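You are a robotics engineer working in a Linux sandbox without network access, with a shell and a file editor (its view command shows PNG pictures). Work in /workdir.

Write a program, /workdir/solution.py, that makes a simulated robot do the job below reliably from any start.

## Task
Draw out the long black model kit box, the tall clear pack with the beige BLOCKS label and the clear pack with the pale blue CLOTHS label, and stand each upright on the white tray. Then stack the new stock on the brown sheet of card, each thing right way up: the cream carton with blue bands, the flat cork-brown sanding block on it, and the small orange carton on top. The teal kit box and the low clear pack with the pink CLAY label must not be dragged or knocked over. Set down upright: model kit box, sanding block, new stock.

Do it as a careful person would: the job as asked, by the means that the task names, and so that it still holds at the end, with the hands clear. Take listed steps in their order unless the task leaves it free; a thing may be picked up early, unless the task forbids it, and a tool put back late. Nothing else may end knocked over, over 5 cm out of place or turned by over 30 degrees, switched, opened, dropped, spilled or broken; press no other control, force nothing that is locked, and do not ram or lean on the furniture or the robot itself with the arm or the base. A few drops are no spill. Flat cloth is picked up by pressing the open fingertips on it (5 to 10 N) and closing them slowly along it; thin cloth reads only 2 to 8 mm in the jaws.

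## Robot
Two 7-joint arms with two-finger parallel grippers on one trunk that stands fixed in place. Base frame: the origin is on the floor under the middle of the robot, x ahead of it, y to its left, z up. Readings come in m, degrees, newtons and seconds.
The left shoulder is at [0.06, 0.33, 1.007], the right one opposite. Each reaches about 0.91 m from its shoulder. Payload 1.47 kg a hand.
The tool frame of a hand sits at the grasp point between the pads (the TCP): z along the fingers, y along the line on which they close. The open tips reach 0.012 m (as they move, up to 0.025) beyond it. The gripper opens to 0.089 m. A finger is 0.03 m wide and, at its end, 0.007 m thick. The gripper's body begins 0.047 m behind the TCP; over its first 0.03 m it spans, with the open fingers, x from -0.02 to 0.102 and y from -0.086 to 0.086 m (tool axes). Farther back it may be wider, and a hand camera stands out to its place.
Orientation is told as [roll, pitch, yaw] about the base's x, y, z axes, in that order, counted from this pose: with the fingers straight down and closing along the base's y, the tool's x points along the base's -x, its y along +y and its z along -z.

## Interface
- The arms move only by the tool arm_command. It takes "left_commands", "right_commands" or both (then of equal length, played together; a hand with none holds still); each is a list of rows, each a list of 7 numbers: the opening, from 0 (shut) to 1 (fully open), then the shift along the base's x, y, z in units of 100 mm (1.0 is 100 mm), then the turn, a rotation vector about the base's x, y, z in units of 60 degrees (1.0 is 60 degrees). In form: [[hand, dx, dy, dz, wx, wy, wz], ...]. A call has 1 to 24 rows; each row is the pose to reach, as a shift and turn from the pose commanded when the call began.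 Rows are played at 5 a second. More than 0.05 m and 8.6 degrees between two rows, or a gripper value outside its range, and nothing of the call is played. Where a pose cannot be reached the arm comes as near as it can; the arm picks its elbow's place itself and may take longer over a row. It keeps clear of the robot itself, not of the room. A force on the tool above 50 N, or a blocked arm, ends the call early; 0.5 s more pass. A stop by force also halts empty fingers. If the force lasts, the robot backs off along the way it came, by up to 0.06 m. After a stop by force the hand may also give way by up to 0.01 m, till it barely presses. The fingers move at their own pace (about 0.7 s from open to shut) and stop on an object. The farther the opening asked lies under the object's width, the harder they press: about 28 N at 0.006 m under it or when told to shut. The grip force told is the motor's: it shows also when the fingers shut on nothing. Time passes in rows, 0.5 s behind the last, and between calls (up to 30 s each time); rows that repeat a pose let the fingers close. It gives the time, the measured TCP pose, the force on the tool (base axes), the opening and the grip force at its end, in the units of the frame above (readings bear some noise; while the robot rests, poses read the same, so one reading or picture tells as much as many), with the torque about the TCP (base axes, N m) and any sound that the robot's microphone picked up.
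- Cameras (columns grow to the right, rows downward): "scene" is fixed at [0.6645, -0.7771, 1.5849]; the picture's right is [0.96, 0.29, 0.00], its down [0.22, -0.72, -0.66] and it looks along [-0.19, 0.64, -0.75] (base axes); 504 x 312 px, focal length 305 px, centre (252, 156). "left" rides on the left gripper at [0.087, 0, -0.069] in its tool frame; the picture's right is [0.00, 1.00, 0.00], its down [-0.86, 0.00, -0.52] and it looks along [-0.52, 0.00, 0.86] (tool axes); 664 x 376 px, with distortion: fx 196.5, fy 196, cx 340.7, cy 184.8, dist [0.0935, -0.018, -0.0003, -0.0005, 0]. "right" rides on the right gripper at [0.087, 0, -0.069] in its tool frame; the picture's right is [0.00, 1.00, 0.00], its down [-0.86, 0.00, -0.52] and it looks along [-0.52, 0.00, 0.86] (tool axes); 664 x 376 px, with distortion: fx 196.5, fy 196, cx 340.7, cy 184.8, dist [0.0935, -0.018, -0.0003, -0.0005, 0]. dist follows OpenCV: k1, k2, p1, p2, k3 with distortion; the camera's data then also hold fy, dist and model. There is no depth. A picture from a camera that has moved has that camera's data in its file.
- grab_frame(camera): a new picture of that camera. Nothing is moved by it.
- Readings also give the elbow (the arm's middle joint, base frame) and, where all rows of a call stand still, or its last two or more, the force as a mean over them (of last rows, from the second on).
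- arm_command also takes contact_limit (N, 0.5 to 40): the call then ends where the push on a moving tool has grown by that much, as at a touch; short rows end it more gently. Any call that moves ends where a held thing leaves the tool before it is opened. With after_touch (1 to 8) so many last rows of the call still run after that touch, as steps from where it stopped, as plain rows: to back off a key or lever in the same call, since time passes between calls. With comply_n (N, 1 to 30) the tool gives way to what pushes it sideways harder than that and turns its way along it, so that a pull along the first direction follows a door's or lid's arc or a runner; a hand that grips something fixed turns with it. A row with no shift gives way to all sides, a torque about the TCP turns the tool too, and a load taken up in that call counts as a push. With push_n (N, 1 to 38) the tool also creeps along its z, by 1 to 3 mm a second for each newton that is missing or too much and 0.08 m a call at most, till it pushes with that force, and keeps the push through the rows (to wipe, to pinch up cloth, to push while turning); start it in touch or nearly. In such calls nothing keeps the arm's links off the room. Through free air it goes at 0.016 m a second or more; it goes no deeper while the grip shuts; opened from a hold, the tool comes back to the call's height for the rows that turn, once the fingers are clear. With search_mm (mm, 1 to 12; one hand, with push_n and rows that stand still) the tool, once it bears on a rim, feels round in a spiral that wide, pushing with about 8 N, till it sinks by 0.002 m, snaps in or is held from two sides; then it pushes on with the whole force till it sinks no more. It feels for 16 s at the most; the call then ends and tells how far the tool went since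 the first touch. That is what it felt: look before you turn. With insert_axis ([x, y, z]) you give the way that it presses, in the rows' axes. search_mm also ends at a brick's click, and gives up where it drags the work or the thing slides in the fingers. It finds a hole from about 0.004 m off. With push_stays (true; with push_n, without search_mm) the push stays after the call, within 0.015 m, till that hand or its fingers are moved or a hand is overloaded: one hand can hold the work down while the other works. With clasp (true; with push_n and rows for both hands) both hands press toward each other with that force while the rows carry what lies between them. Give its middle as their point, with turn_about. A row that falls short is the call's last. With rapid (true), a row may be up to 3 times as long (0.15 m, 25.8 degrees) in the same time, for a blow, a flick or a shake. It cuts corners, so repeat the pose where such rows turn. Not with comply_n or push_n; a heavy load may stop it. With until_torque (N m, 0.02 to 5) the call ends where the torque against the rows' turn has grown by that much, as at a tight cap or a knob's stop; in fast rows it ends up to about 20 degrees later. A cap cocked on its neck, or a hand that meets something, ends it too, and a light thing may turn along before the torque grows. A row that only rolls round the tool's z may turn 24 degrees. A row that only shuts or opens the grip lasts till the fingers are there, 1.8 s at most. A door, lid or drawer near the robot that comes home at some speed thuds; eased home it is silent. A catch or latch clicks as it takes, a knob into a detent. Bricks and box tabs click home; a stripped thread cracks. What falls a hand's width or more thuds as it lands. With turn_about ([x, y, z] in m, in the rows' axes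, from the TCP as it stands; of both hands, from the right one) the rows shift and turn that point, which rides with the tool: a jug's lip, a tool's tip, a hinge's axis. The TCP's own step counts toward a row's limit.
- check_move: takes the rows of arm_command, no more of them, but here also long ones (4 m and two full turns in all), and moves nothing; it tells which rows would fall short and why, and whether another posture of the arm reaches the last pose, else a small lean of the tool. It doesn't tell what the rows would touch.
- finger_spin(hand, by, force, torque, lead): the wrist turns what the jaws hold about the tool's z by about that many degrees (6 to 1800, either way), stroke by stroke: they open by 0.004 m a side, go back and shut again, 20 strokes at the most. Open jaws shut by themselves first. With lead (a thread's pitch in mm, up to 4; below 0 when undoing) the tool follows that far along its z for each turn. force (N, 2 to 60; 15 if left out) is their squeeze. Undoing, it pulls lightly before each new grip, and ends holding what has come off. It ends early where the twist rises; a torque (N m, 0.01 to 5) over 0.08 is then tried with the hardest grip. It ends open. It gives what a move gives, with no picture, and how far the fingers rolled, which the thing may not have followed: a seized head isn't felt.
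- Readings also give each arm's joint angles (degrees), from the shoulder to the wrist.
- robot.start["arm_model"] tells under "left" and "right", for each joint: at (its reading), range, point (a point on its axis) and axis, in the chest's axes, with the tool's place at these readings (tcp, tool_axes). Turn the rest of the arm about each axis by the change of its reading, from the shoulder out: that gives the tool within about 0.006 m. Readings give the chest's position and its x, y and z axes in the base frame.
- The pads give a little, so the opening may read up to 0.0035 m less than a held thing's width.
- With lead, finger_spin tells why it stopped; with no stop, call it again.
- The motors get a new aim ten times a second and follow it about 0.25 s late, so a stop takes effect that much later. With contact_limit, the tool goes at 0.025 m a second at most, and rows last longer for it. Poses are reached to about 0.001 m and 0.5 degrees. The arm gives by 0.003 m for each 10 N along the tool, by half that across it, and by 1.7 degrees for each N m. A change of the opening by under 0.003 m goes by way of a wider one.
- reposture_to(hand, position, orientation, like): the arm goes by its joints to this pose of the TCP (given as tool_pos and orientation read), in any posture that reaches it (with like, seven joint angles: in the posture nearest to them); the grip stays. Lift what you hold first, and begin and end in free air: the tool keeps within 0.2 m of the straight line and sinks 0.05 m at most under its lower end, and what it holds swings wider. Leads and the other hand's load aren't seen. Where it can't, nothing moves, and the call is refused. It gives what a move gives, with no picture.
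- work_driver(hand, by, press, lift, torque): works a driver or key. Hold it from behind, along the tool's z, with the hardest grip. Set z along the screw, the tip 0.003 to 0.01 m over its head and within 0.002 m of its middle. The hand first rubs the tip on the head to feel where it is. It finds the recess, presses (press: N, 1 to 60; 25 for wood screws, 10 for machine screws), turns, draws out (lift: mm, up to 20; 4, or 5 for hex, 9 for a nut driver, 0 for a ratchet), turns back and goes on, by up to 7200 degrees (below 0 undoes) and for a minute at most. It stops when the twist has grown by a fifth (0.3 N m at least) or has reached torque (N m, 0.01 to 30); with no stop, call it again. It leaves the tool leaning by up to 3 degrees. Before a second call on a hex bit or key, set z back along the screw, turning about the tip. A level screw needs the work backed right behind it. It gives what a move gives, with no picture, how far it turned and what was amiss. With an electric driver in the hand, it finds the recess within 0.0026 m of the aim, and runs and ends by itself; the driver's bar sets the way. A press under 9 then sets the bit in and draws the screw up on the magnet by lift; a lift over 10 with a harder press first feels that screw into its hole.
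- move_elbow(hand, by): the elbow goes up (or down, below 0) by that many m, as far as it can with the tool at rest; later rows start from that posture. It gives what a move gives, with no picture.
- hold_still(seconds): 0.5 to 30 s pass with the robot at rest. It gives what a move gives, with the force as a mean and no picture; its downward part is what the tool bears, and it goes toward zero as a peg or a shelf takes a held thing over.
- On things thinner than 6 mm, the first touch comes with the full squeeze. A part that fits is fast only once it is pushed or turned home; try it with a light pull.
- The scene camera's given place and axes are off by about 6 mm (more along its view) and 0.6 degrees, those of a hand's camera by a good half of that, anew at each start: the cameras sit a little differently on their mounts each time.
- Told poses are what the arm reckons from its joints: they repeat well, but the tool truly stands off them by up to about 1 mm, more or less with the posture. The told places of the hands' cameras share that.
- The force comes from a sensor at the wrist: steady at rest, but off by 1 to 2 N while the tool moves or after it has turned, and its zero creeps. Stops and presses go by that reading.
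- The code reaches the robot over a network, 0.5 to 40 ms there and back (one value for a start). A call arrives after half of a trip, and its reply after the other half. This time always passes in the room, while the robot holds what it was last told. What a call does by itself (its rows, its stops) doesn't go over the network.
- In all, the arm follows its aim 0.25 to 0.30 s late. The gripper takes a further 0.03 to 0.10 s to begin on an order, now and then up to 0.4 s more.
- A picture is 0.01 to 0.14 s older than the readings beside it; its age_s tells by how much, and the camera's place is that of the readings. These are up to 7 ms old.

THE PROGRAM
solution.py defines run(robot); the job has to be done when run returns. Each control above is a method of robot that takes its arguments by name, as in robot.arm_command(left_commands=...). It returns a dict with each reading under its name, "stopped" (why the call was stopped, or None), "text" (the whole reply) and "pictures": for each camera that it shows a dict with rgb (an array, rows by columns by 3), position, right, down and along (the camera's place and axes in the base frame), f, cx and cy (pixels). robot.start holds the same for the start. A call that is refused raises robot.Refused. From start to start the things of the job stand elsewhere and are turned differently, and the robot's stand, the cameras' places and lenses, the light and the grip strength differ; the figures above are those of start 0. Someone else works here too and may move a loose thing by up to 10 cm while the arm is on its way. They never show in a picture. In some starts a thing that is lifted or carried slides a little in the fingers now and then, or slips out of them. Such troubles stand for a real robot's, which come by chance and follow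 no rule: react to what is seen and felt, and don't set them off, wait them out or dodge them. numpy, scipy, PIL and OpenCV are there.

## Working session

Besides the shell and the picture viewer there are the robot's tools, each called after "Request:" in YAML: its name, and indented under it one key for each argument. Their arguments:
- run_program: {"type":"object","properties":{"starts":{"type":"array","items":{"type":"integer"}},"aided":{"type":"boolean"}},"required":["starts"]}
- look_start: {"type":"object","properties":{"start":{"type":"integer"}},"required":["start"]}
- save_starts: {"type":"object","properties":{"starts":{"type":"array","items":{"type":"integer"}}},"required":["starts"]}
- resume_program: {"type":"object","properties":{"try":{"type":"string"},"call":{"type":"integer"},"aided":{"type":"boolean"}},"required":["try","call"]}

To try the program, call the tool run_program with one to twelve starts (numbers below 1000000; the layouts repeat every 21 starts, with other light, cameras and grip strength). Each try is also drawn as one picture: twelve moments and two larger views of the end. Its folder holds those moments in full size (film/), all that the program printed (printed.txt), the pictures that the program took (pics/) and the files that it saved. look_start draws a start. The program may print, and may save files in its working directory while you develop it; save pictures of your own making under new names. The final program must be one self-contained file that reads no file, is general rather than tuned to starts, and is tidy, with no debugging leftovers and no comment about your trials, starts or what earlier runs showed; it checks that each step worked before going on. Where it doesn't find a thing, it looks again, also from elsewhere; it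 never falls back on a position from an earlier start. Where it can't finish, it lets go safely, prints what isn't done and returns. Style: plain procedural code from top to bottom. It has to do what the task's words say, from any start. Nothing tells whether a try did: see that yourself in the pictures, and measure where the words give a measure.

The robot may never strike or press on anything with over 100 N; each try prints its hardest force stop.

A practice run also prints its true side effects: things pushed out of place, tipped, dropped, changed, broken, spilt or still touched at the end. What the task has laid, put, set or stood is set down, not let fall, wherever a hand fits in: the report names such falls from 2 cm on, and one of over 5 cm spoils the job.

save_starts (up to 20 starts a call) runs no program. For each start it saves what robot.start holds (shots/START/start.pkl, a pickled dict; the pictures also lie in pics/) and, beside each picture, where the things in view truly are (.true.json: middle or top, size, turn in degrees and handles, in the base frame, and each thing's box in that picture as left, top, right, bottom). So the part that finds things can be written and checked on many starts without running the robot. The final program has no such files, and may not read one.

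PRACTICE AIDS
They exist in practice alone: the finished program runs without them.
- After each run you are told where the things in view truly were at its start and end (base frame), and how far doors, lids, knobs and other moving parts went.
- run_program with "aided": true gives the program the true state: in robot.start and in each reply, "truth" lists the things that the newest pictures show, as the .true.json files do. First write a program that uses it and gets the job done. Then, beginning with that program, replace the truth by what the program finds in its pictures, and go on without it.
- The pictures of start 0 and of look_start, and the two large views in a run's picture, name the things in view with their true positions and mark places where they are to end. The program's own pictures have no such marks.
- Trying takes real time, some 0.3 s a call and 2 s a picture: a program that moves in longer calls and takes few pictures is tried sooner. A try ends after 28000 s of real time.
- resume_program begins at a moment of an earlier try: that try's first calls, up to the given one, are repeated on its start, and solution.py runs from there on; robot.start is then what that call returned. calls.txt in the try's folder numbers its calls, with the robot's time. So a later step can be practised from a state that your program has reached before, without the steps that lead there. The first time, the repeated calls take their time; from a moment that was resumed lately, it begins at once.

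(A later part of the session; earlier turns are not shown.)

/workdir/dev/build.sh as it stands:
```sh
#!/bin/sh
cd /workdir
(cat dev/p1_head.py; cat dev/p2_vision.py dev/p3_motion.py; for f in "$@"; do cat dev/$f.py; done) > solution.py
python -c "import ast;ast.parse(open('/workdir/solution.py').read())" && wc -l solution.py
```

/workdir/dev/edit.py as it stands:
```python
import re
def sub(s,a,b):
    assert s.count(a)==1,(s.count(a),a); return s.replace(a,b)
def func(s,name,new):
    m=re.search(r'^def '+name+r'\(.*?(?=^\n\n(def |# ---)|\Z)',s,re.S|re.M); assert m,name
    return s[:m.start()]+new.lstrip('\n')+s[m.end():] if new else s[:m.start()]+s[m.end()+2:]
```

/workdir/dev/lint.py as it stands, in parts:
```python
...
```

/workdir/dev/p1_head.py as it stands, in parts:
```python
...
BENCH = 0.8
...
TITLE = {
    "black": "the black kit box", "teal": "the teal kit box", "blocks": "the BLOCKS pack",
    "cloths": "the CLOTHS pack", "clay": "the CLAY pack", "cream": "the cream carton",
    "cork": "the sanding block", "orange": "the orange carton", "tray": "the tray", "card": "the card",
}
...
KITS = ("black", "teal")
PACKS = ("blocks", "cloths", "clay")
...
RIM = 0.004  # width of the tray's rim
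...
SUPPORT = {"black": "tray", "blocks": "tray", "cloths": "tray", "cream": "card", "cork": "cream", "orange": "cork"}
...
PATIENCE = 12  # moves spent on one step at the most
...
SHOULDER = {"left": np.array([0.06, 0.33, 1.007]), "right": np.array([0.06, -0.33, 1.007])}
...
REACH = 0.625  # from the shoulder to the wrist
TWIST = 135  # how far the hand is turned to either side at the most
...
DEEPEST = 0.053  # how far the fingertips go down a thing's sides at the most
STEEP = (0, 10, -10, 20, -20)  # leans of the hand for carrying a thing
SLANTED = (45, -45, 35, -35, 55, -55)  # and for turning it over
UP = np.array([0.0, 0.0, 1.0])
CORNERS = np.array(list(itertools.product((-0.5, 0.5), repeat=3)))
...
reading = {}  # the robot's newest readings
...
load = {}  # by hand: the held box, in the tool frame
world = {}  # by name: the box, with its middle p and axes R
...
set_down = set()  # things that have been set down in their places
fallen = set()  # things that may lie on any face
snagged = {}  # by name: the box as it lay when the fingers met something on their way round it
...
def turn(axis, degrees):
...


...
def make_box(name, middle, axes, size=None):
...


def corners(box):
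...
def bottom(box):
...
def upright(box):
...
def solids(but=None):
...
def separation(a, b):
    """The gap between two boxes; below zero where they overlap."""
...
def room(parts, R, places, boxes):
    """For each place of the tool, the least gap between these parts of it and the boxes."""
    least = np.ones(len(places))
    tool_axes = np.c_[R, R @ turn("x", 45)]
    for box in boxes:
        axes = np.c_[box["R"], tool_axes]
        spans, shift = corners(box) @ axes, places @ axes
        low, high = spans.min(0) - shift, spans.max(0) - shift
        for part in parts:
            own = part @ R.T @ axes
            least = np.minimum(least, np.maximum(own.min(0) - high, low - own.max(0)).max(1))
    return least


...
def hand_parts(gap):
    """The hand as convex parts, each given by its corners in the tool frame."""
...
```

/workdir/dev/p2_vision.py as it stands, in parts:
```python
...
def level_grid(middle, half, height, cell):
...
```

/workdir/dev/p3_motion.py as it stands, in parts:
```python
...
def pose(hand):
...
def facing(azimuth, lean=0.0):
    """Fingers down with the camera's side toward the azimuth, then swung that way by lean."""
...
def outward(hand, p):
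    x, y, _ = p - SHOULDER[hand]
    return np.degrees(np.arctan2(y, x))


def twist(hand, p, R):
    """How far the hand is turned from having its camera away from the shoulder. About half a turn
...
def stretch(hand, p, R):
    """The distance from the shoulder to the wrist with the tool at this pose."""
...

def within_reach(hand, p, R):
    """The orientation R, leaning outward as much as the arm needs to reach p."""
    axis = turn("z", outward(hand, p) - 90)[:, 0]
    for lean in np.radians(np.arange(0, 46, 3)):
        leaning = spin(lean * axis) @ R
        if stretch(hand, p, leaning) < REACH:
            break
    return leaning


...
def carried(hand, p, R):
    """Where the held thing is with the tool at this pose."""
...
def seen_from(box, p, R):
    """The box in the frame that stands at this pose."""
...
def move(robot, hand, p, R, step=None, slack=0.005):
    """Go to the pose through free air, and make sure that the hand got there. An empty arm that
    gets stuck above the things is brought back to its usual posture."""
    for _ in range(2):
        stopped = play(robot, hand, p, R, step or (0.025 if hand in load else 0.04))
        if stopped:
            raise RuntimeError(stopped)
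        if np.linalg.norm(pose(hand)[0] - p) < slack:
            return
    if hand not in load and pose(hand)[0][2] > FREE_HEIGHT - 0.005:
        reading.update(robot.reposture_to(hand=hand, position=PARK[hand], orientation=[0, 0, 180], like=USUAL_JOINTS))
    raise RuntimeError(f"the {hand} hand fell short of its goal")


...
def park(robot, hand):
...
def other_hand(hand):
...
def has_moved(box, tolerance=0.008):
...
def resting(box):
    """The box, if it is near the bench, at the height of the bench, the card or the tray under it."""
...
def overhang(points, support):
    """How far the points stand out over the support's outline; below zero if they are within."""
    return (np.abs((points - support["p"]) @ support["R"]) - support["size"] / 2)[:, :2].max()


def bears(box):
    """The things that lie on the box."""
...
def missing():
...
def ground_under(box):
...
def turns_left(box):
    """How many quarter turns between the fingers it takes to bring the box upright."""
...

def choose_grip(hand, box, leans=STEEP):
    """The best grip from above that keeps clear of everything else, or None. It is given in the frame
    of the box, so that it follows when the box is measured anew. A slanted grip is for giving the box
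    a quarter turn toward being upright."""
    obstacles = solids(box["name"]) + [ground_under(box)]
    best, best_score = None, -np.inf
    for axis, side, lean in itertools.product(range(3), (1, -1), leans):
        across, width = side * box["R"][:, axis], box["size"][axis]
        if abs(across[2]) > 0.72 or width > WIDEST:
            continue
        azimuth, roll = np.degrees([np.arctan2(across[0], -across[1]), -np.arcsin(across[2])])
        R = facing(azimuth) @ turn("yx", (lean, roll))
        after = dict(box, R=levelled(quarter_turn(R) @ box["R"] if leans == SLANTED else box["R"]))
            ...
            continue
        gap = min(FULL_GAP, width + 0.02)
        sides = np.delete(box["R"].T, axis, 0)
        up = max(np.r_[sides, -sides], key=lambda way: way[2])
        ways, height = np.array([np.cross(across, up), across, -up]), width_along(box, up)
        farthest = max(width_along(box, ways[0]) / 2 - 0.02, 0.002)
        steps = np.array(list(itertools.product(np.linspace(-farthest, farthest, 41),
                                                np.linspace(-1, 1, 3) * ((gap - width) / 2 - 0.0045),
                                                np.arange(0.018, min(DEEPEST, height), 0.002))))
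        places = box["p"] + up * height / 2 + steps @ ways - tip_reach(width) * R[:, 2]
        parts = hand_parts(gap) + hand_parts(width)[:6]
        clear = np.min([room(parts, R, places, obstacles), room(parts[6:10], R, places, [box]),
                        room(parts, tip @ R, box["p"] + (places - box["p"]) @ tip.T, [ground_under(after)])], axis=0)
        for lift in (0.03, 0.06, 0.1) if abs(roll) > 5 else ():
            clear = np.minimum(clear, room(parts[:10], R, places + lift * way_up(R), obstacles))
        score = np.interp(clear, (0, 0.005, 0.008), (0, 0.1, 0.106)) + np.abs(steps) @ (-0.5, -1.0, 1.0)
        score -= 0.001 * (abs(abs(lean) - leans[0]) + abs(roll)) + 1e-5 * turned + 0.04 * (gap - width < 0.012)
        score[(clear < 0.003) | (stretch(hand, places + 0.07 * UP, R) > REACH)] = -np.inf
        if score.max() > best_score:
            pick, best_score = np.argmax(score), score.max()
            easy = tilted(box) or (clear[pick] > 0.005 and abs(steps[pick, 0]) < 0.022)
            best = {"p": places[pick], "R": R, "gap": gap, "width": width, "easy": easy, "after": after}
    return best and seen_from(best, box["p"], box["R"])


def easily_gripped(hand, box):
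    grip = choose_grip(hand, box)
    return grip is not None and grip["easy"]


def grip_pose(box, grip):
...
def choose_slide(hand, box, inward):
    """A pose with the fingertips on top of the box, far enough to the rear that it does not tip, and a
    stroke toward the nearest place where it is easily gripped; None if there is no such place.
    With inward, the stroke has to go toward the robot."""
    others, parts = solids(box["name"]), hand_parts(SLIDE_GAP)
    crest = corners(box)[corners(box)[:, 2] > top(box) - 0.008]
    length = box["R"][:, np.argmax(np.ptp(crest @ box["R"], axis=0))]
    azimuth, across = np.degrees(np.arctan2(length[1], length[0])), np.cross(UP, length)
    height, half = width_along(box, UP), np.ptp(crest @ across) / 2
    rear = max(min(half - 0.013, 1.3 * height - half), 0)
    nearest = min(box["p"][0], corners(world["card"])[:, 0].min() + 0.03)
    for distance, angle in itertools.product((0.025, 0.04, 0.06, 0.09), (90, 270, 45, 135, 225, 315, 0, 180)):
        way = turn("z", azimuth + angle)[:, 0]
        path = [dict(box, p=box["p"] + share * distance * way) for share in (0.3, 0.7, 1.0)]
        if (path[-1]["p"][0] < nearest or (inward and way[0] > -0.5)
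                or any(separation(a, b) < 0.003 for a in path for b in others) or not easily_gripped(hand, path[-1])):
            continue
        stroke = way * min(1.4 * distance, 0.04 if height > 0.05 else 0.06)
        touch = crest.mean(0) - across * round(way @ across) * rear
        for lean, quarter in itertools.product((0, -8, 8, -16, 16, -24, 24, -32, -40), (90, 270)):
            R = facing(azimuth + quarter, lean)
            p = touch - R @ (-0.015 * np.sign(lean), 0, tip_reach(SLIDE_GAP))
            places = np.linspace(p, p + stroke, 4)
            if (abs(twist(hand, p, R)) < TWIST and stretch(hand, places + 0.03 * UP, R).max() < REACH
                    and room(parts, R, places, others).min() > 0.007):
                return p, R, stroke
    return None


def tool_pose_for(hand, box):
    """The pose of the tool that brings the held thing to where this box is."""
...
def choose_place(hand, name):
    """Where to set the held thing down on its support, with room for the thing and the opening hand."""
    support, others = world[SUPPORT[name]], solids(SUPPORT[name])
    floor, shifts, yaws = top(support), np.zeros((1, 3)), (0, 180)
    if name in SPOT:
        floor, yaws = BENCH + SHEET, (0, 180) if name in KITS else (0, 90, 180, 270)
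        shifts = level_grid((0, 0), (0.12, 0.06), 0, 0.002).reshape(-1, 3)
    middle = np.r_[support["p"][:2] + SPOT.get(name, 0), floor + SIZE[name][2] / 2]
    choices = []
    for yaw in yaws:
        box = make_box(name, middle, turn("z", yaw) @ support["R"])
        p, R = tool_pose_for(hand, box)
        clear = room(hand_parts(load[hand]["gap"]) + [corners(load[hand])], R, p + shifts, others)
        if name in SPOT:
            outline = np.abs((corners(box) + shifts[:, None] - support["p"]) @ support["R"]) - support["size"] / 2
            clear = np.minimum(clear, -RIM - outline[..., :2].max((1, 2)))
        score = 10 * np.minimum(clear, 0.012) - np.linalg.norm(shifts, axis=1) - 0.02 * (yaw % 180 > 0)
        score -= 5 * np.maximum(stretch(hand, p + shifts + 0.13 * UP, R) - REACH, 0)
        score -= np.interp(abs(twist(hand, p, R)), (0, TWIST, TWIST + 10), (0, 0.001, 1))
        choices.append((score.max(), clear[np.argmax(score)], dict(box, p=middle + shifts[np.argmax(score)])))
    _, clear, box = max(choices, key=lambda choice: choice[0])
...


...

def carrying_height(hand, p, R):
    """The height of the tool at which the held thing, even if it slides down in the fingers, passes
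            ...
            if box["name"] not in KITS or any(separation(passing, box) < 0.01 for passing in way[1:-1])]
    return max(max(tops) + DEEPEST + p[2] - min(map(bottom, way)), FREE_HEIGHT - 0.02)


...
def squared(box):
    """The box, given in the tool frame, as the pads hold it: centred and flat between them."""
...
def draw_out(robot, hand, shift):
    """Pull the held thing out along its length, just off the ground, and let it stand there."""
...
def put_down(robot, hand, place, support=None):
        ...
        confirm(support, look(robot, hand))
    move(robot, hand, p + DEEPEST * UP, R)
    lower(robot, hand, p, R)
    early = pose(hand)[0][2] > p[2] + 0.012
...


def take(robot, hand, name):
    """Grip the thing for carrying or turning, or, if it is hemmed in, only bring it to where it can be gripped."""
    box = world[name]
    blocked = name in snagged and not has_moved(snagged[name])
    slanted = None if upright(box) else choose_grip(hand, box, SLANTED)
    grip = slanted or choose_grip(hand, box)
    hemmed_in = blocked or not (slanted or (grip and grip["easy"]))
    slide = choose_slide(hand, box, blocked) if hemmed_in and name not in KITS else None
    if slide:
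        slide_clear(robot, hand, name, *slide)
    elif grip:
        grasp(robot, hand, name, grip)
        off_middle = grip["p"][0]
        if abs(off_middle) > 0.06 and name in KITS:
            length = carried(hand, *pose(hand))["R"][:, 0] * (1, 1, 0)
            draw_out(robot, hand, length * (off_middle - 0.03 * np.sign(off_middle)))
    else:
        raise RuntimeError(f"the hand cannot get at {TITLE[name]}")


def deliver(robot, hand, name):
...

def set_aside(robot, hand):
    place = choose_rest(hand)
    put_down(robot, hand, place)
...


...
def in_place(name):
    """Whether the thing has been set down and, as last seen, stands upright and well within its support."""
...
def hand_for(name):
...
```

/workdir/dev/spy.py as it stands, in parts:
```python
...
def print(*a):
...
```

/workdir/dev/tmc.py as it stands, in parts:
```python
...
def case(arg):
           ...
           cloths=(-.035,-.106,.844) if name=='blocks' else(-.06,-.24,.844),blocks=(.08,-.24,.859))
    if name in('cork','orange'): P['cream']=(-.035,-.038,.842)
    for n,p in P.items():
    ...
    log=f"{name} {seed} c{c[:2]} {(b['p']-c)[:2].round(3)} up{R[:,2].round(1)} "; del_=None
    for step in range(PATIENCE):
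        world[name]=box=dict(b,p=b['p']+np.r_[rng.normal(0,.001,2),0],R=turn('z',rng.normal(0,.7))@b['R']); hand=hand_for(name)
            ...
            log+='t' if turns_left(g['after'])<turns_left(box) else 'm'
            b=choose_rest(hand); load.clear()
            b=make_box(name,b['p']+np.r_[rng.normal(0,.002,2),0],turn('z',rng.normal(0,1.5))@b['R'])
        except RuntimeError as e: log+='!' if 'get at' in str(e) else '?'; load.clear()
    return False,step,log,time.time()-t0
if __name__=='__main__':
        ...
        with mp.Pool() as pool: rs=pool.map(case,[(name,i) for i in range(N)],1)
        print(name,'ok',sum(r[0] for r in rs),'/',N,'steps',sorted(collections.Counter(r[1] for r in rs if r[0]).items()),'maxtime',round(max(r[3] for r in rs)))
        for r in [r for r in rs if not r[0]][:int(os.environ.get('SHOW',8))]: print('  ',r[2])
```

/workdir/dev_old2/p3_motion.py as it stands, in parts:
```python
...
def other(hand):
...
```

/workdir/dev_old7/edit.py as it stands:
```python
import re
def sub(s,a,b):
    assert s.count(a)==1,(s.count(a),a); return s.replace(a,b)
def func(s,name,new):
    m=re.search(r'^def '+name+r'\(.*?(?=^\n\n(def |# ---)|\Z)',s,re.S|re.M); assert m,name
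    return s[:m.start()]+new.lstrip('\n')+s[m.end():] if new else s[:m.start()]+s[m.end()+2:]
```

```bash
cd /workdir && cat > /tmp/e.py <<'EOF'
exec(open('dev/edit.py').read())
s=open('dev/p1_head.py').read()
s=sub(s,'''STEEP = (''','''SWING = 0.03  # how much lower a small thing's corner comes if it swings in the fingers
STEEP = (''')
open('dev/p1_head.py','w').write(s)

s=open('dev/p3_motion.py').read()
s=sub(s,"    x, y, _ = p - SHOULDER[hand]\n","    x, y, _ = (p - SHOULDER[hand]).T\n")
s=sub(s,'''        if np.linalg.norm(pose(hand)[0] - p) < slack:
            return
''','''        if np.linalg.norm(pose(hand)[0] - p) < slack:
            return
        if np.linalg.norm(reading[hand + "_ft_force"]) > 15:
            raise RuntimeError(f"the {hand} hand met something")
''')
s=sub(s,'''def within_reach(hand''','''def reachable(hand, p, R):
    """Whether the hand can work at this pose and lift from it."""
    return (stretch(hand, p + 0.07 * UP, R) < REACH) & (np.abs(twist(hand, p, R)) < TWIST)


def within_reach(hand''')
s=sub(s,'''def choose_grip(hand, box, leans=STEEP):
    """The best grip from above that keeps clear of everything else, or None.''','''def choose_grip(hand, box, others, leans=STEEP):
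    """The best grip from above that keeps clear of the others, or None.''')
s=sub(s,'''    obstacles = solids(box["name"]) + [ground_under(box)]''','''    obstacles = others + [ground_under(box)]''')
s=sub(s,'''(stretch(hand, places + 0.07 * UP, R) > REACH)] = -np.inf''','''~reachable(hand, places, R)] = -np.inf''')
s=sub(s,'''    grip = choose_grip(hand, box)
    return grip is''','''    grip = choose_grip(hand, box, solids(box["name"]))
    return grip is''')
s=sub(s,'''    for distance, angle in itertools.product((0.025, 0.04, 0.06, 0.09), (90, 270, 45, 135, 225, 315, 0, 180)):
''','''    angles = sorted(np.arange(0, 360, 22.5), key=lambda angle: abs(angle % 180 - 90))
    for distance, angle in itertools.product((0.025, 0.04, 0.06, 0.09), angles):
''')
s=func(s,'choose_rest','''
def room_to_regrip(box, shifts):
    """For each shift of the box, the room that the hand would have for carrying it on or turning it."""
    hand = "right" if box["name"] in PACKS + KITS else "left"
    handy = dict(box, p=(box["p"] + SHOULDER[hand]) / 2)
    grip = choose_grip(hand, handy, [], STEEP if upright(box) else SLANTED)
    if grip is None:
        return np.full(len(shifts), -1.0)
    p, R = grip_pose(box, grip)
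    clear = room(hand_parts(grip["gap"]), R, p + shifts, solids())
    spare = np.minimum(REACH - stretch(hand, p + shifts + 0.07 * UP, R), clear)
    return np.where(np.abs(twist(hand, p + shifts, R)) < TWIST - 5, spare, -1.0)


def choose_rest(hand, wanted):
    """A free place near where the held thing lay, well away from the wanted things, where it can be gripped again:
    on the card, on the near part of the bench or, for a fallen thing, in the tray."""
    box, card = load[hand]["after"], world["card"]["p"]
    box = dict(box, p=box["p"] + UP * (BENCH - bottom(box)))
    spots = level_grid(card + (0.02, 0.1, 0), (0.081, 0.4), box["p"][2], 0.01).reshape(-1, 3)
    x, y, _ = (spots - card).T
    shifts, open_ground = spots - box["p"], (y > -0.125) & ((y < 0.1) | (x < 0.06))
    if box["name"] in KITS:
        shifts, open_ground = np.zeros((1, 3)), True
    choices = []
    for yaw in range(-180, 180, 15):
        turned = dict(box, R=turn("z", yaw) @ box["R"])
        p, R = tool_pose_for(hand, turned)
        clear = room(hand_parts(load[hand]["gap"]) + [corners(load[hand])], R, p + shifts, solids())
        score = np.interp(clear, (0, 0.006, 0.015, 0.04), (0, 1, 1.2, 1.3))
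        score += np.interp(room_to_regrip(turned, shifts), (-0.01, 0.003, 0.008, 0.015), (0, 0.3, 0.9, 1))
        score += np.interp(room([corners(load[hand])], R, p + shifts, wanted), (0, 0.08), (0, 0.8))
        score -= np.linalg.norm(shifts, axis=1) + 0.0003 * abs(yaw)
        in_tray = (overhang(corners(turned) + shifts[:, None], world["tray"]) < -3 * RIM) & (box["name"] in fallen)
        score[~((open_ground | in_tray) & (clear > -0.002) & reachable(hand, p + shifts, R))] = -np.inf
        choices.append((score.max(), dict(turned, p=box["p"] + shifts[np.argmax(score)])))
    score, place = max(choices, key=lambda choice: choice[0])
    if score == -np.inf:
        raise RuntimeError(f"there is no room to set {TITLE[box['name']]} aside")
    return resting(place)
''')
s=sub(s,'''- support["size"] / 2)[:, :2].max()''','''- support["size"] / 2)[..., :2].max((-2, -1))''')
s=sub(s,'''            outline = np.abs((corners(box) + shifts[:, None] - support["p"]) @ support["R"]) - support["size"] / 2
            clear = np.minimum(clear, -RIM - outline[..., :2].max((1, 2)))
''','''            clear = np.minimum(clear, -RIM - overhang(corners(box) + shifts[:, None], support))
''')
s=sub(s,'''def carrying_height(hand''','''def sag(hand):
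    """How much lower the held thing may come to hang without leaving the fingers."""
    return DEEPEST + SWING * (load[hand]["name"] not in KITS)


def carrying_height(hand''')
s=sub(s,"max(max(tops) + DEEPEST + p[2]","max(max(tops) + sag(hand) + p[2]")
s=sub(s,"    move(robot, hand, p + DEEPEST * UP, R)\n","    move(robot, hand, p + sag(hand) * UP, R)\n")
s=func(s,'take','''
def take(robot, hand, name):
    """Grip the thing for carrying or turning, or, if it is hemmed in, only bring it to where it can be gripped.
    Tell whether the hand could get at it."""
    box, others = world[name], solids(name)
    blocked = name in snagged and not has_moved(snagged[name])
    slanted = None if upright(box) else choose_grip(hand, box, others, SLANTED)
    grip = slanted or choose_grip(hand, box, others)
    hemmed_in = blocked or not (slanted or (grip and grip["easy"]))
    slide = choose_slide(hand, box, blocked) if hemmed_in and name not in KITS else None
    if slide:
        slide_clear(robot, hand, name, *slide)
    elif grip:
        grasp(robot, hand, name, grip)
        off_middle = grip["p"][0]
        if abs(off_middle) > 0.06 and name in KITS:
            length = carried(hand, *pose(hand))["R"][:, 0] * (1, 1, 0)
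            draw_out(robot, hand, length * (off_middle - 0.03 * np.sign(off_middle)))
    return bool(slide or grip)
''')
s=sub(s,'''def set_aside(robot, hand):
    place = choose_rest(hand)''','''def set_aside(robot, hand, wanted=()):
    place = choose_rest(hand, wanted)''')
s=func(s,'advance','''
def loose_neighbours(name):
    """The small things near this one that are still to be moved, the nearest first."""
    gaps = {box["name"]: separation(box, world[name]) for box in solids(name)}
    return [other for other in sorted(gaps, key=gaps.get)
            if gaps[other] < 0.06 and other in SUPPORT and other not in KITS and not in_place(other)]


def advance(robot, hand, name):
    """Work toward having the thing in its place. What lies on it or keeps the hand from it is set
    aside first, and if it has fallen over it is stood up again."""
    if not load:
        park(robot, other_hand(hand))
        uppermost = name
        while bears(world[uppermost]):
            uppermost = bears(world[uppermost])[0]["name"]
        if not any(take(robot, hand, thing) for thing in [uppermost] + loose_neighbours(uppermost)):
            raise RuntimeError(f"the hand cannot get at {TITLE[uppermost]}")
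    if load and load[hand]["name"] == name and upright(load[hand]["before"]) and not missing():
        deliver(robot, hand, name)
    elif load:
        set_aside(robot, hand, [world[name]] if name in world else [])
''')
open('dev/p3_motion.py','w').write(s)

s=open('dev/tmc.py').read()
a=s.index("    for step in range(PATIENCE)"); b=s.index("    return False,step")
s=s[:a]+'''    set_down.clear(); set_down.update(n for n in SUPPORT if list(SUPPORT).index(n)<list(SUPPORT).index(name)); fallen.clear(); fallen.add(name)
    true=dict(world,**{name:b}); L=[]
    def slide_clear(r,h,n,p,R,stroke):
        L.append('s' if n==name else 'S')
        for k in range(7):
            nb=dict(true[n],p=true[n]['p']+.1*stroke)
            if min(separation(nb,o) for o in solids(n))>-.003: true[n]=nb
    def grasp(r,h,n,g):
        box=world.pop(n); p,R=grip_pose(box,g); load[h]=dict(squared(seen_from(box,p,R)),gap=g['gap'],before=box,after=g['after'])
        L.append('N' if n!=name else 't' if turns_left(g['after'])<turns_left(box) else 'm')
    def deliver(r,h,n): choose_place(h,n); L.append('.')
    def set_aside(r,h,w):
        b=choose_rest(h,w); true[b['name']]=make_box(b['name'],b['p']+np.r_[rng.normal(0,.002,2),0],turn('z',rng.normal(0,1.5))@b['R'])
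        if os.environ.get('V'): print(b['name'],(b['p']-c).round(3),b['R'].T.round(2).tolist())
    globals().update(slide_clear=slide_clear,grasp=grasp,deliver=deliver,set_aside=set_aside,park=lambda *a:0)
    for step in range(PATIENCE):
        for n,b in true.items(): world[n]=dict(b,p=b['p']+np.r_[rng.normal(0,.001,2),0],R=turn('z',rng.normal(0,.3))@b['R'])
        try: advance(None,hand_for(name),name)
        except RuntimeError as e: L.append('!' if 'get at' in str(e) else '?')
        load.clear()
        if L[-1]=='.': return True,step,log+''.join(L),time.time()-t0
        if L[-3:]==['!']*3: break
    log+=''.join(L)
'''+s[b:]
open('dev/tmc.py','w').write(s)
EOF
python /tmp/e.py && dev/build.sh && python dev/lint.py && time timeout 560 python dev/tmc.py 48 blocks cloths
```

```text
1470 solution.py
unused ['run']
work unused set() shadows set() undefined {'trouble'}
run unused set() shadows set() undefined {'trouble'}
long []
nodoc ['look']
real	9m20.013s
user	0m0.332s
sys	0m0.082s
```

```bash
cd /workdir && pkill -f tmc.py; cat > /tmp/prof.py <<'EOF'
import sys; sys.argv=['x']; __name__='x'
exec(open('/workdir/dev/tmc.py').read())
import cProfile,pstats
pr=cProfile.Profile(); pr.enable()
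for i in (0,14): print(case(('blocks',i)),flush=True)
pr.disable(); pstats.Stats(pr).sort_stats('cumtime').print_stats(9)
EOF
V=1 timeout 300 python /tmp/prof.py | cut -c1-150
```

```text
blocks [ 0.1   -0.069  0.844] [[-0.0, 0.0, -1.0], [-0.98, -0.2, -0.0], [-0.2, 0.98, 0.0]]
blocks [ 0.098 -0.07   0.844] [[0.0, 0.0, -1.0], [-0.67, 0.74, -0.0], [0.74, 0.67, 0.0]]
blocks [ 0.088 -0.09   0.844] [[0.0, 0.0, -1.0], [1.0, -0.03, -0.0], [-0.03, -1.0, 0.0]]
blocks [ 0.089 -0.258  0.859] [[-0.01, -1.0, -0.0], [1.0, -0.01, -0.0], [-0.0, 0.0, 1.0]]
blocks [ 0.089 -0.251  0.859] [[0.02, -1.0, -0.0], [1.0, 0.02, -0.0], [0.0, 0.0, 1.0]]
blocks [ 0.088 -0.25   0.859] [[-0.01, -1.0, -0.0], [1.0, -0.01, -0.0], [0.0, 0.0, 1.0]]
blocks [ 0.089 -0.25   0.859] [[0.02, -1.0, -0.0], [1.0, 0.02, -0.0], [0.0, 0.0, 1.0]]
blocks [ 0.09  -0.25   0.859] [[0.03, -1.0, -0.0], [1.0, 0.03, -0.0], [0.0, 0.0, 1.0]]
blocks [ 0.089 -0.249  0.859] [[0.01, -1.0, -0.0], [1.0, 0.01, -0.0], [0.0, 0.0, 1.0]]
blocks [ 0.098 -0.249  0.859] [[-0.04, -1.0, -0.0], [1.0, -0.04, -0.0], [0.0, 0.0, 1.0]]
blocks [ 0.099 -0.247  0.859] [[-0.04, -1.0, -0.0], [1.0, -0.04, -0.0], [0.0, 0.0, 1.0]]
blocks [ 0.102 -0.249  0.859] [[-0.07, -1.0, -0.0], [1.0, -0.07, -0.0], [0.0, 0.0, 1.0]]
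(False, 11, 'blocks 0 c[0.6 0. ] [-0.058 -0.021] up[ 0. -0. -1.] tmmtmmmmmmmm', 39.35928773880005)
cloths [ 0.1   -0.122  0.844] [[0.5, 0.86, 0.0], [-0.86, 0.5, 0.0], [0.0, 0.0, 1.0]]
blocks [-0.032 -0.07   0.859] [[0.41, 0.91, 0.0], [-0.91, 0.41, 0.0], [0.0, 0.0, 1.0]]
blocks [-0.032 -0.06   0.859] [[1.0, 0.1, 0.0], [-0.1, 1.0, 0.0], [0.0, 0.0, 1.0]]
blocks [-0.031 -0.059  0.859] [[0.99, 0.1, 0.0], [-0.1, 0.99, 0.0], [0.0, 0.0, 1.0]]
blocks [-0.031 -0.058  0.859] [[0.99, 0.13, 0.0], [-0.13, 0.99, 0.0], [0.0, 0.0, 1.0]]
blocks [-0.033 -0.051  0.859] [[0.62, -0.78, 0.0], [0.78, 0.62, 0.0], [0.0, 0.0, 1.0]]
blocks [-0.04  -0.05   0.859] [[0.78, -0.62, 0.0], [0.62, 0.78, 0.0], [0.0, 0.0, 1.0]]
blocks [-0.04  -0.051  0.859] [[0.8, -0.59, 0.0], [0.59, 0.8, 0.0], [0.0, 0.0, 1.0]]
blocks [-0.041 -0.052  0.859] [[0.84, -0.55, 0.0], [0.55, 0.84, 0.0], [0.0, 0.0, 1.0]]
blocks [-0.04  -0.05   0.859] [[0.65, -0.76, 0.0], [0.76, 0.65, 0.0], [0.0, 0.0, 1.0]]
blocks [-0.042 -0.05   0.859] [[0.82, -0.58, 0.0], [0.58, 0.82, 0.0], [0.0, 0.0, 1.0]]
blocks [-0.04  -0.049  0.859] [[0.63, -0.78, 0.0], [0.78, 0.63, 0.0], [0.0, 0.0, 1.0]]
(False, 11, 'blocks 14 c[0.5  0.05] [-0.035 -0.026] up[-1.  -0.1  0. ] Ntmmmmmmmmmm', 54.082253217697144)
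         9902352 function calls (9902195 primitive calls) in 93.442 seconds

   Ordered by: cumulative time
   List reduced from 257 to 9 due to restriction <9>

   ncalls  tottime  percall  cumtime  percall filename:lineno(function)
        2    0.004    0.002   93.442   46.721 <string>:4(case)
       24    0.001    0.000   93.428    3.893 <string>:1405(advance)
      628    4.843    0.008   86.037    0.137 <string>:1025(choose_grip)
       24    0.002    0.000   83.311    3.471 <string>:30(set_aside)
       24    0.215    0.009   83.295    3.471 <string>:1149(choose_rest)
      576    0.096    0.000   79.198    0.137 <string>:1136(room_to_regrip)
    26202   28.501    0.001   69.845    0.003 <string>:150(room)
  1205855   36.335    0.000   36.335    0.000 {method 'reduce' of 'numpy.ufunc' objects}
   785414    0.582    0.000   35.971    0.000 {method 'max' of 'numpy.ndarray' objects}
```

```bash
cd /workdir && cat > /tmp/e.py <<'EOF'
exec(open('dev/edit.py').read())
s=open('dev/p1_head.py').read()
s=sub(s,'''        spans, shift = corners(box) @ axes, places @ axes
        low, high = spans.min(0) - shift, spans.max(0) - shift
        for part in parts:
            own = part @ R.T @ axes
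            least = np.minimum(least, np.maximum(own.min(0) - high, low - own.max(0)).max(1))
''','''        spans, shift = (corners(box) @ axes)[..., None], axes.T @ places.T
        for part in parts:
            own = (part @ R.T @ axes)[..., None]
            gaps = np.maximum(own.min(0) - spans.max(0) + shift, spans.min(0) - own.max(0) - shift)
            least = np.minimum(least, gaps.max(0))
''')
open('dev/p1_head.py','w').write(s)
s=open('dev/tmc.py').read()
s=sub(s,"park=lambda *a:0","park=lambda *a:0,missing=lambda:[]")
s=sub(s,"round(max(r[3] for r in rs)))","round(max(r[3] for r in rs)),flush=True)")
open('dev/tmc.py','w').write(s)
EOF
python /tmp/e.py && time timeout 560 python -u dev/tmc.py 64 blocks cloths
```

```text
blocks ok 58 / 64 steps [(0, 22), (1, 8), (2, 11), (3, 13), (4, 4)] maxtime 12
   blocks 5 c[0.6  0.05] [-0.004 -0.023] up[-0. -0. -1.] tmmmmmmmmmmm
   blocks 10 c[0.6  0.05] [-0.057 -0.001] up[ 0.9 -0.3  0. ] N!!!
   blocks 17 c[0.6  0.05] [-0.092 -0.03 ] up[1.  0.1 0. ] mmmmmmmmmmmm
   blocks 32 c[ 0.6  -0.05] [-0.075  0.002] up[ 0.  0. -1.] tmmmmmmmmmmm
   blocks 44 c[ 0.6  -0.05] [-0.024 -0.016] up[-0.  1.  0.] mmmmmmmmmmmm
   blocks 48 c[0.5 0. ] [-0.064  0.004] up[1.  0.2 0. ] N!!!
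cloths ok 64 / 64 steps [(0, 17), (1, 15), (2, 30), (3, 2)] maxtime 4
real	2m38.301s
user	5m4.279s
sys	0m0.798s
```

```bash
cd /workdir && cat > /tmp/prof.py <<'EOF'
import sys; sys.argv=['x']; __name__='x'
exec(open('/workdir/dev/tmc.py').read())
PATIENCE=2
for i in (10,48):
    print(case(('blocks',i))); b=world['blocks']; print(' gaps',[(o['name'],round(separation(b,o),3)) for o in solids('blocks')])
    print(' easy',[easily_gripped('right',dict(b,p=b['p']+(0,-d,0))) for d in(.025,.04,.06,.09)])
for i in (17,44):
    print(case(('blocks',i))); b=world.pop('blocks'); c=world['card']['p']
    spots=level_grid(c+(0.02,0.1,0),(0.081,0.4),b['p'][2],0.01).reshape(-1,3); spots=spots[(spots[:,1]-c[1]>-.125)]
    for yaw in range(0,360,30):
        t=dict(b,R=turn('z',yaw)@b['R']); r=np.minimum(room_to_regrip(t,spots-b['p']),room([CORNERS*b['size']],t['R'],spots,solids())); print('  ',t['R'][:2,2].round(1),r.max().round(3),(spots[r.argmax()]-c)[:2].round(2),end=';')
    print()
EOF
V=1 timeout 300 python /tmp/prof.py | sed 's/np.float64//g' | cut -c1-700
```

```text
cloths [ 0.079 -0.121  0.844] [[0.26, 0.97, 0.0], [-0.97, 0.26, 0.0], [0.0, 0.0, 1.0]]
(False, 1, 'blocks 10 c[0.6  0.05] [-0.057 -0.001] up[ 0.9 -0.3  0. ] N!', 4.686067581176758)
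 gaps [('teal', (0.007)), ('black', (0.281)), ('clay', (0.085)), ('cloths', (0.081))]
 easy [np.True_, np.True_, np.True_, np.False_]
cloths [ 0.1   -0.079  0.844] [[0.71, 0.71, 0.0], [-0.71, 0.71, 0.0], [0.0, 0.0, 1.0]]
(False, 1, 'blocks 48 c[0.5 0. ] [-0.064  0.004] up[1.  0.2 0. ] N!', 3.0910301208496094)
 gaps [('teal', (0.011)), ('black', (0.297)), ('clay', (0.102)), ('cloths', (0.082))]
 easy [np.False_, np.True_, np.True_, np.True_]
blocks [ 0.068 -0.021  0.832] [[-0.61, 0.79, 0.0], [0.0, 0.0, 1.0], [0.79, 0.61, 0.0]]
blocks [ 0.078 -0.039  0.832] [[-0.57, 0.82, 0.0], [0.0, 0.0, 1.0], [0.82, 0.57, 0.0]]
(False, 1, 'blocks 17 c[0.6  0.05] [-0.092 -0.03 ] up[1.  0.1 0. ] mm', 3.3305675983428955)Traceback (most recent call last):
  File "/tmp/prof.py", line 8, in <module>
    print(case(('blocks',i))); b=world.pop('blocks'); c=world['card']['p']
                                 ~~~~~~~~~^^^^^^^^^^
KeyError: 'blocks'
```

```bash
cd /workdir && cat > /tmp/prof.py <<'EOF'
import sys; sys.argv=['x']; __name__='x'
exec(open('/workdir/dev/tmc.py').read())
PATIENCE=2; cr=choose_rest
def choose_rest(*a):
    global b; b=cr(*a); return b
for i in (17,44):
    print(case(('blocks',i))); c=world['card']['p']
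    spots=level_grid(c+(0.02,0.1,0),(0.081,0.4),b['p'][2],0.01).reshape(-1,3)
    for yaw in range(0,360,30):
        t=dict(b,R=turn('z',yaw)@b['R']); r=np.minimum(room_to_regrip(t,spots-b['p']),room([CORNERS*b['size']],t['R'],spots,solids()))
        r[(spots[:,1]-c[1]<-.125)&(overhang(corners(t)+(spots-b['p'])[:,None],world['tray'])>-.012)]=-2
        print('  ',t['R'][:2,2].round(1),r.max().round(3),(spots[r.argmax()]-c)[:2].round(2),end=';')
    print()
EOF
timeout 300 python /tmp/prof.py | sed 's/np.float64//g' | cut -c1-700
```

```text
(False, 1, 'blocks 17 c[0.6  0.05] [-0.092 -0.03 ] up[1.  0.1 0. ] mm', 3.0007991790771484)
   [0.8 0.6] -0.008 [-0.06 -0.28];   [0.4 0.9] -0.01 [ 0.01 -0.28];   [-0.1  1. ] 0.01 [ 0.08 -0.27];   [-0.6  0.8] -0.01 [ 0.1  -0.28];   [-0.9  0.4] 0.005 [ 0.06 -0.27];   [-1.  -0.1] 0.011 [-0.06  0.25];   [-0.8 -0.6] 0.032 [-0.06  0.3 ];   [-0.4 -0.9] -0.005 [0.1 0. ];   [ 0.1 -1. ] 0.002 [0.1 0. ];   [ 0.6 -0.8] -0.016 [ 0.04 -0.07];   [ 0.9 -0.4] -0.038 [-0.06 -0.03];   [1.  0.1] -0.015 [-0.06 -0.26];
(False, 1, 'blocks 44 c[ 0.6  -0.05] [-0.024 -0.016] up[-0.  1.  0.] mm', 1.408787727355957)
   [0.2 1. ] 0.003 [ 0.05 -0.27];   [-0.3  1. ] 0.003 [ 0.1  -0.27];   [-0.7  0.7] -0.01 [ 0.09 -0.28];   [-1.   0.2] 0.042 [-0.06  0.26];   [-1.  -0.3] 0.066 [-0.06  0.33];   [-0.7 -0.7] 0.065 [-0.06  0.37];   [-0.2 -1. ] 0.017 [-0.06  0.42];   [ 0.3 -1. ] 0.005 [ 0.09 -0.02];   [ 0.7 -0.7] -0.022 [ 0.01 -0.01];   [ 1.  -0.2] -0.025 [-0.04 -0.26];   [1.  0.3] -0.002 [-0.06 -0.27];   [0.7 0.7] -0.011 [-0.   -0.28];
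```

```bash
cd /workdir && cat > /tmp/e.py <<'EOF'
exec(open('dev/edit.py').read())
s=open('dev/p3_motion.py').read()
s=sub(s,'''        score -= np.linalg.norm(shifts, axis=1) + 0.0003 * abs(yaw)
''','''        score -= np.linalg.norm(shifts, axis=1) + 0.0003 * abs(yaw) + 0.25 * turned["R"][0, 2]
''')
s=sub(s,'''    on the card, on the near part of the bench or, for a fallen thing, in the tray."""''','''    on the card, on the near part of the bench or, for a fallen thing, in the tray. A lying thing is easiest to
    stand up with its top toward the robot."""''')
s=sub(s,'''        for lean, quarter in itertools.product((0, -8, 8, -16, 16, -24, 24, -32, -40), (90, 270)):
            R = facing(azimuth + quarter, lean)
''','''        for skew, lean, quarter in itertools.product((0, 15, -15), (0, -8, 8, -16, 16, -24, 24, -32, -40), (90, 270)):
            R = facing(azimuth + quarter + skew, lean)
''')
open('dev/p3_motion.py','w').write(s)
EOF
python /tmp/e.py && time timeout 570 python -u dev/tmc.py 64 blocks cream cork orange
```

```text
blocks ok 60 / 64 steps [(0, 22), (1, 8), (2, 11), (3, 11), (4, 4), (5, 2), (6, 2)] maxtime 13
   blocks 8 c[ 0.6  -0.05] [-0.01  -0.011] up[-0.9  0.4 -0. ] sssmmmmmmmmt
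   blocks 17 c[0.6  0.05] [-0.092 -0.03 ] up[1.  0.1 0. ] mssmmmmmmmmm
   blocks 48 c[0.5 0. ] [-0.064  0.004] up[1.  0.2 0. ] N!!!
   blocks 61 c[0.55 0.  ] [-0.016 -0.011] up[-0.9  0.4  0. ] sssmmmmmmmmm
cream ok 59 / 64 steps [(0, 3), (1, 11), (2, 32), (3, 10), (4, 2), (5, 1)] maxtime 8
   cream 3 c[ 0.6  -0.05] [0.006 0.191] up[-0.1 -1.  -0. ] !!!
   cream 46 c[0.55 0.05] [-0.036  0.199] up[-0.1 -1.   0. ] !!!
   cream 50 c[0.6  0.05] [-0.045  0.009] up[ 0.1 -1.   0. ] !!!
   cream 53 c[ 0.6  -0.05] [-0.044  0.021] up[-0.1 -1.   0. ] !!!
   cream 58 c[ 0.55 -0.05] [-0.035  0.012] up[ 0. -1.  0.] !!!
cork ok 42 / 64 steps [(0, 2), (1, 14), (2, 10), (3, 5), (4, 7), (5, 3), (6, 1)] maxtime 21
   cork 0 c[0.6 0. ] [-0.02   0.031] up[0. 0. 1.] !!!
   cork 3 c[ 0.6  -0.05] [0.006 0.191] up[ 0.  0. -1.] ssmmmmmmmmmm
   cork 4 c[0.6  0.05] [-0.054 -0.114] up[-0.2 -1.   0. ] mmmmmmmmmmmm
   cork 6 c[0.55 0.  ] [0.009 0.024] up[-0.1 -1.   0. ] !!!
   cork 7 c[0.6 0. ] [-0.047  0.022] up[-0.1  1.   0. ] !!!
   cork 14 c[0.5  0.05] [0.012 0.025] up[ 0.1 -1.  -0. ] !!!
   cork 22 c[0.6 0. ] [-0.037  0.031] up[-0.3  0.9  0. ] !!!
   cork 26 c[0.6 0. ] [-0.029  0.038] up[-0.1 -1.  -0. ] !!!multiprocessing.pool.RemoteTraceback: 
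"""
Traceback (most recent call last):
  File "/workdir/dev/tmc.py", line 36, in case
    try: advance(None,hand_for(name),name)
         ~~~~~~~^^^^^^^^^^^^^^^^^^^^^^^^^^
  File "<string>", line 1417, in advance
  File "/workdir/dev/tmc.py", line 29, in deliver
    def deliver(r,h,n): choose_place(h,n); L.append('.')
                        ~~~~~~~~~~~~^^^^^
  File "<string>", line 1113, in choose_place
KeyError: 'cork'
"""

The above exception was the direct cause of the following exception:

Traceback (most recent call last):
  File "/workdir/dev/tmc.py", line 47, in <module>
    with mp.Pool() as pool: rs=pool.map(case,[(name,i) for i in range(N)],1)
                               ~~~~~~~~^^^^^^^^^^^^^^^^^^^^^^^^^^^^^^^^^^^^^
KeyError: 'cork'

real	4m59.610s
user	9m42.173s
sys	0m0.791s
```

```bash
cd /workdir && sed -i "s/    if name in('cork','orange'): P\['cream'\]=(-.035,-.038,.842)/&\n    if name=='orange': P['cork']=(-.035,-.038,.895)/" dev/tmc.py && cat > /tmp/prof.py <<'EOF'
import sys; sys.argv=['x']; __name__='x'
exec(open('/workdir/dev/tmc.py').read())
PATIENCE=5; cr=choose_rest
def choose_rest(*a):
    b=cr(*a); h='right' if b['name'] in PACKS else 'left'
    g=choose_grip(h,dict(b,p=(b['p']+SHOULDER[h])/2),[],SLANTED)
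    print('  ',a[0],(b['p']-world['card']['p'])[:2].round(3),b['R'][:,2].round(2),'regrip',room_to_regrip(b,np.zeros((1,3))).round(3),g and round(twist(h,*grip_pose(b,g))),'actual',bool(choose_grip(h,b,solids(),SLANTED))); return b
for c in (('blocks',8),('blocks',61),('cork',3),('cork',4)): print(case(c))
EOF
timeout 300 python /tmp/prof.py | sed 's/np.float64//g' | cut -c1-300
```

```text
   right [ 0.099 -0.06 ] [-1.  -0.1 -0. ] regrip [-0.017] -14 actual False
   right [ 0.099 -0.06 ] [-0.99 -0.1  -0.  ] regrip [-0.018] -14 actual False
(False, 4, 'blocks 8 c[ 0.6  -0.05] [-0.01  -0.011] up[-0.9  0.4 -0. ] sssmm', 5.799176454544067)
   right [ 0.099 -0.06 ] [-0.99 -0.16  0.  ] regrip [-0.026] -16 actual False
   right [ 0.099 -0.06 ] [-0.98 -0.2   0.  ] regrip [-0.031] -13 actual False
(False, 4, 'blocks 61 c[0.55 0.  ] [-0.016 -0.011] up[-0.9  0.4  0. ] sssmm', 5.307352542877197)
   left [-0.001  0.27 ] [ 0.  0. -1.] regrip [-1.] None actual False
   left [-0.001  0.27 ] [ 0.  0. -1.] regrip [-1.] None actual False
   left [-0.001  0.28 ] [ 0.  0. -1.] regrip [-1.] None actual False
(False, 4, 'cork 3 c[ 0.6  -0.05] [0.006 0.191] up[ 0.  0. -1.] ssmmm', 3.013180732727051)
   right [ 0.079 -0.11 ] [-1.   -0.07  0.  ] regrip [-0.043] -56 actual True
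   right [ 0.089 -0.12 ] [-0.98  0.18  0.  ] regrip [-0.061] -70 actual False
   right [ 0.089 -0.12 ] [-0.98  0.18  0.  ] regrip [-0.06] -70 actual False
   right [ 0.089 -0.12 ] [-0.98  0.2   0.  ] regrip [-0.063] -71 actual False
   right [ 0.089 -0.12 ] [-0.99  0.14  0.  ] regrip [-0.055] -68 actual False
(False, 4, 'cork 4 c[0.6  0.05] [-0.054 -0.114] up[-0.2 -1.   0. ] mmmmm', 7.591302156448364)
```

```bash
cd /workdir && cat > /tmp/t.py <<'EOF'
import sys
exec(''.join(open(f'/workdir/{sys.argv[1]}/{n}.py').read() for n in('p1_head','p2_vision','p3_motion')))
reading['left_joint angles']=[0]*7
for n in ('cork','orange','cream','cloths'):
  out=[]
  for yaw in range(0,180,30):
    b=make_box(n,(.5,.3,.83),turn('xz',(180,yaw)))
    g=choose_grip('left',b,[],SLANTED) if sys.argv[1]=='dev' else choose_grip('left',b,SLANTED)
    out.append(g and (g['p'].round(3).tolist()[::2],round(float(g['R'][2,2]),2)))
  print(n,out)
EOF
python /tmp/t.py dev_old7; python /tmp/t.py dev; grep -h ' U cork' runs/*/log.txt | awk '{print $5,$NF}' | sort | uniq -c
```

```text
cork [None, None, None, None, None, None]
orange [([-0.015, -0.011], 0.71), ([-0.015, -0.011], 0.71), ([-0.015, -0.011], 0.71), ([0.015, -0.011], 0.71), ([0.015, -0.011], 0.71), ([0.015, -0.011], 0.71)]
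cream [([-0.041, 0.001], 0.71), ([-0.041, 0.001], 0.71), ([-0.041, 0.001], 0.71), ([0.041, 0.001], 0.71), ([0.041, 0.001], 0.71), ([0.041, 0.001], 0.71)]
cloths [([-0.032, -0.002], 0.71), ([-0.032, -0.002], 0.71), ([-0.032, -0.002], 0.71), ([0.032, -0.002], 0.71), ([0.032, -0.002], 0.71), ([0.032, -0.002], 0.71)]
cork [None, None, None, None, None, None]
orange [([-0.015, -0.011], 0.71), ([-0.015, -0.011], 0.71), ([-0.015, -0.011], 0.71), ([0.015, -0.011], 0.71), ([0.015, -0.011], 0.71), ([0.015, -0.011], 0.71)]
cream [([-0.041, 0.001], 0.71), ([-0.041, 0.001], 0.71), ([-0.041, 0.001], 0.71), ([0.041, 0.001], 0.71), ([0.041, 0.001], 0.71), ([0.041, 0.001], 0.71)]
cloths [([-0.032, -0.002], 0.71), ([-0.032, -0.002], 0.71), ([-0.032, -0.002], 0.71), ([0.032, -0.002], 0.71), ([0.032, -0.002], 0.71), ([0.032, -0.002], 0.71)]
     11 -1.0] 46
      9 1.0] 0
      3 1.0] 2
```

```bash
cd /workdir && cat > /tmp/e.py <<'EOF'
exec(open('dev/edit.py').read())
s=open('dev/p3_motion.py').read()
s=sub(s,'''    obstacles = others + [ground_under(box)]
''','''    obstacles, shallowest = others + [ground_under(box)], 0.012 if leans == SLANTED else 0.018
''')
s=sub(s,"np.arange(0.018, min(DEEPEST, height), 0.002)","np.arange(shallowest, min(DEEPEST, height), 0.002)")
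s=sub(s,'''    grip = slanted or choose_grip(hand, box, others)
''','''    fixed = [other for other in others if other["name"] not in loose_neighbours(name)]
    if wanted and not (upright(box) or slanted) and choose_grip(hand, box, fixed, SLANTED):
        return False
    grip = slanted or choose_grip(hand, box, others)
''')
s=sub(s,'''        touch = crest.mean(0) - across * round(way @ across) * rear
''','''        sideways = way @ across
        touch = crest.mean(0) + across * (-np.sign(sideways) * rear if abs(sideways) > 0.5 else sideways * half)
''')
s=sub(s,'''    fixed = [other for other in others if other["name"] not in loose_neighbours(name)]
    if wanted and not (upright(box) or slanted) and choose_grip(hand, box, fixed, SLANTED):
        return False
''','')
s=func(s,'loose_neighbours','''
def things_to_take(hand, name):
    """What the hand may take, in this order, to get on with the thing: the uppermost of what lies on it, or
    else the loose things next to that. These come first if they alone keep it from being turned upright."""
    while bears(world[name]):
        name = bears(world[name])[0]["name"]
    box, others = world[name], solids(name)
    gaps = {other["name"]: separation(other, box) for other in others}
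    loose = [other for other in sorted(gaps, key=gaps.get)
             if gaps[other] < 0.06 and other in SUPPORT and other not in KITS and not in_place(other)]
    fixed = [other for other in others if other["name"] not in loose]
    hindered = choose_grip(hand, box, fixed, SLANTED) and not choose_grip(hand, box, others, SLANTED)
    return loose + [name] if hindered else [name] + loose
''')
s=sub(s,'''        uppermost = name
        while bears(world[uppermost]):
            uppermost = bears(world[uppermost])[0]["name"]
        if not any(take(robot, hand, thing) for thing in [uppermost] + loose_neighbours(uppermost)):
            raise RuntimeError(f"the hand cannot get at {TITLE[uppermost]}")
''','''        if not any(take(robot, hand, thing) for thing in things_to_take(hand, name)):
            raise RuntimeError(f"the hand cannot get at {TITLE[name]}")
''')
s=sub(s,"    slanted = None if upright(box) else choose_grip(hand, box, others, SLANTED)\n","    slanted = choose_grip(hand, box, others, SLANTED)\n")
open('dev/p3_motion.py','w').write(s)
EOF
python /tmp/e.py && dev/build.sh && python dev/lint.py && time SHOW=7 timeout 570 python -u dev/tmc.py 64 blocks cream cork orange
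```

```text
1476 solution.py
unused ['run']
work unused set() shadows set() undefined {'trouble'}
run unused set() shadows set() undefined {'trouble'}
long []
nodoc ['look']
blocks ok 63 / 64 steps [(0, 22), (1, 11), (2, 10), (3, 11), (4, 4), (5, 4), (6, 1)] maxtime 7
   blocks 48 c[0.5 0. ] [-0.064  0.004] up[1.  0.2 0. ] N!!!
cream ok 59 / 64 steps [(0, 3), (1, 11), (2, 32), (3, 10), (4, 2), (5, 1)] maxtime 7
   cream 3 c[ 0.6  -0.05] [0.006 0.191] up[-0.1 -1.  -0. ] !!!
   cream 46 c[0.55 0.05] [-0.036  0.199] up[-0.1 -1.   0. ] !!!
   cream 50 c[0.6  0.05] [-0.045  0.009] up[ 0.1 -1.   0. ] !!!
   cream 53 c[ 0.6  -0.05] [-0.044  0.021] up[-0.1 -1.   0. ] !!!
   cream 58 c[ 0.55 -0.05] [-0.035  0.012] up[ 0. -1.  0.] !!!
cork ok 46 / 64 steps [(0, 2), (1, 14), (2, 13), (3, 7), (4, 6), (5, 3), (6, 1)] maxtime 18
   cork 0 c[0.6 0. ] [-0.02   0.031] up[0. 0. 1.] !!!
   cork 4 c[0.6  0.05] [-0.054 -0.114] up[-0.2 -1.   0. ] mmmmmmmmmmmm
   cork 6 c[0.55 0.  ] [0.009 0.024] up[-0.1 -1.   0. ] !!!
   cork 7 c[0.6 0. ] [-0.047  0.022] up[-0.1  1.   0. ] !!!
   cork 14 c[0.5  0.05] [0.012 0.025] up[ 0.1 -1.  -0. ] !!!
   cork 22 c[0.6 0. ] [-0.037  0.031] up[-0.3  0.9  0. ] !!!
   cork 26 c[0.6 0. ] [-0.029  0.038] up[-0.1 -1.  -0. ] !!!
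orange ok 45 / 64 steps [(0, 2), (1, 12), (2, 13), (3, 9), (4, 5), (5, 2), (6, 1), (8, 1)] maxtime 21
   orange 0 c[0.6 0. ] [-0.02   0.031] up[0. 0. 1.] !!!
   orange 4 c[0.6  0.05] [ 0.012 -0.103] up[-0.1  1.   0. ] smmmmmmmmmmm
   orange 6 c[0.55 0.  ] [-0.053  0.025] up[ 0.1 -1.   0. ] !!!
   orange 7 c[0.6 0. ] [-0.046  0.025] up[ 0.1 -1.   0. ] !!!
   orange 14 c[0.5  0.05] [-0.016  0.031] up[ 0.2 -1.  -0. ] !!!
   orange 22 c[0.6 0. ] [-0.016  0.029] up[-0.1  1.   0. ] !!!
   orange 29 c[ 0.6  -0.05] [-0.036  0.027] up[-0.1 -1.  -0. ] !!!
real	5m3.342s
user	9m51.250s
sys	0m0.701s
```

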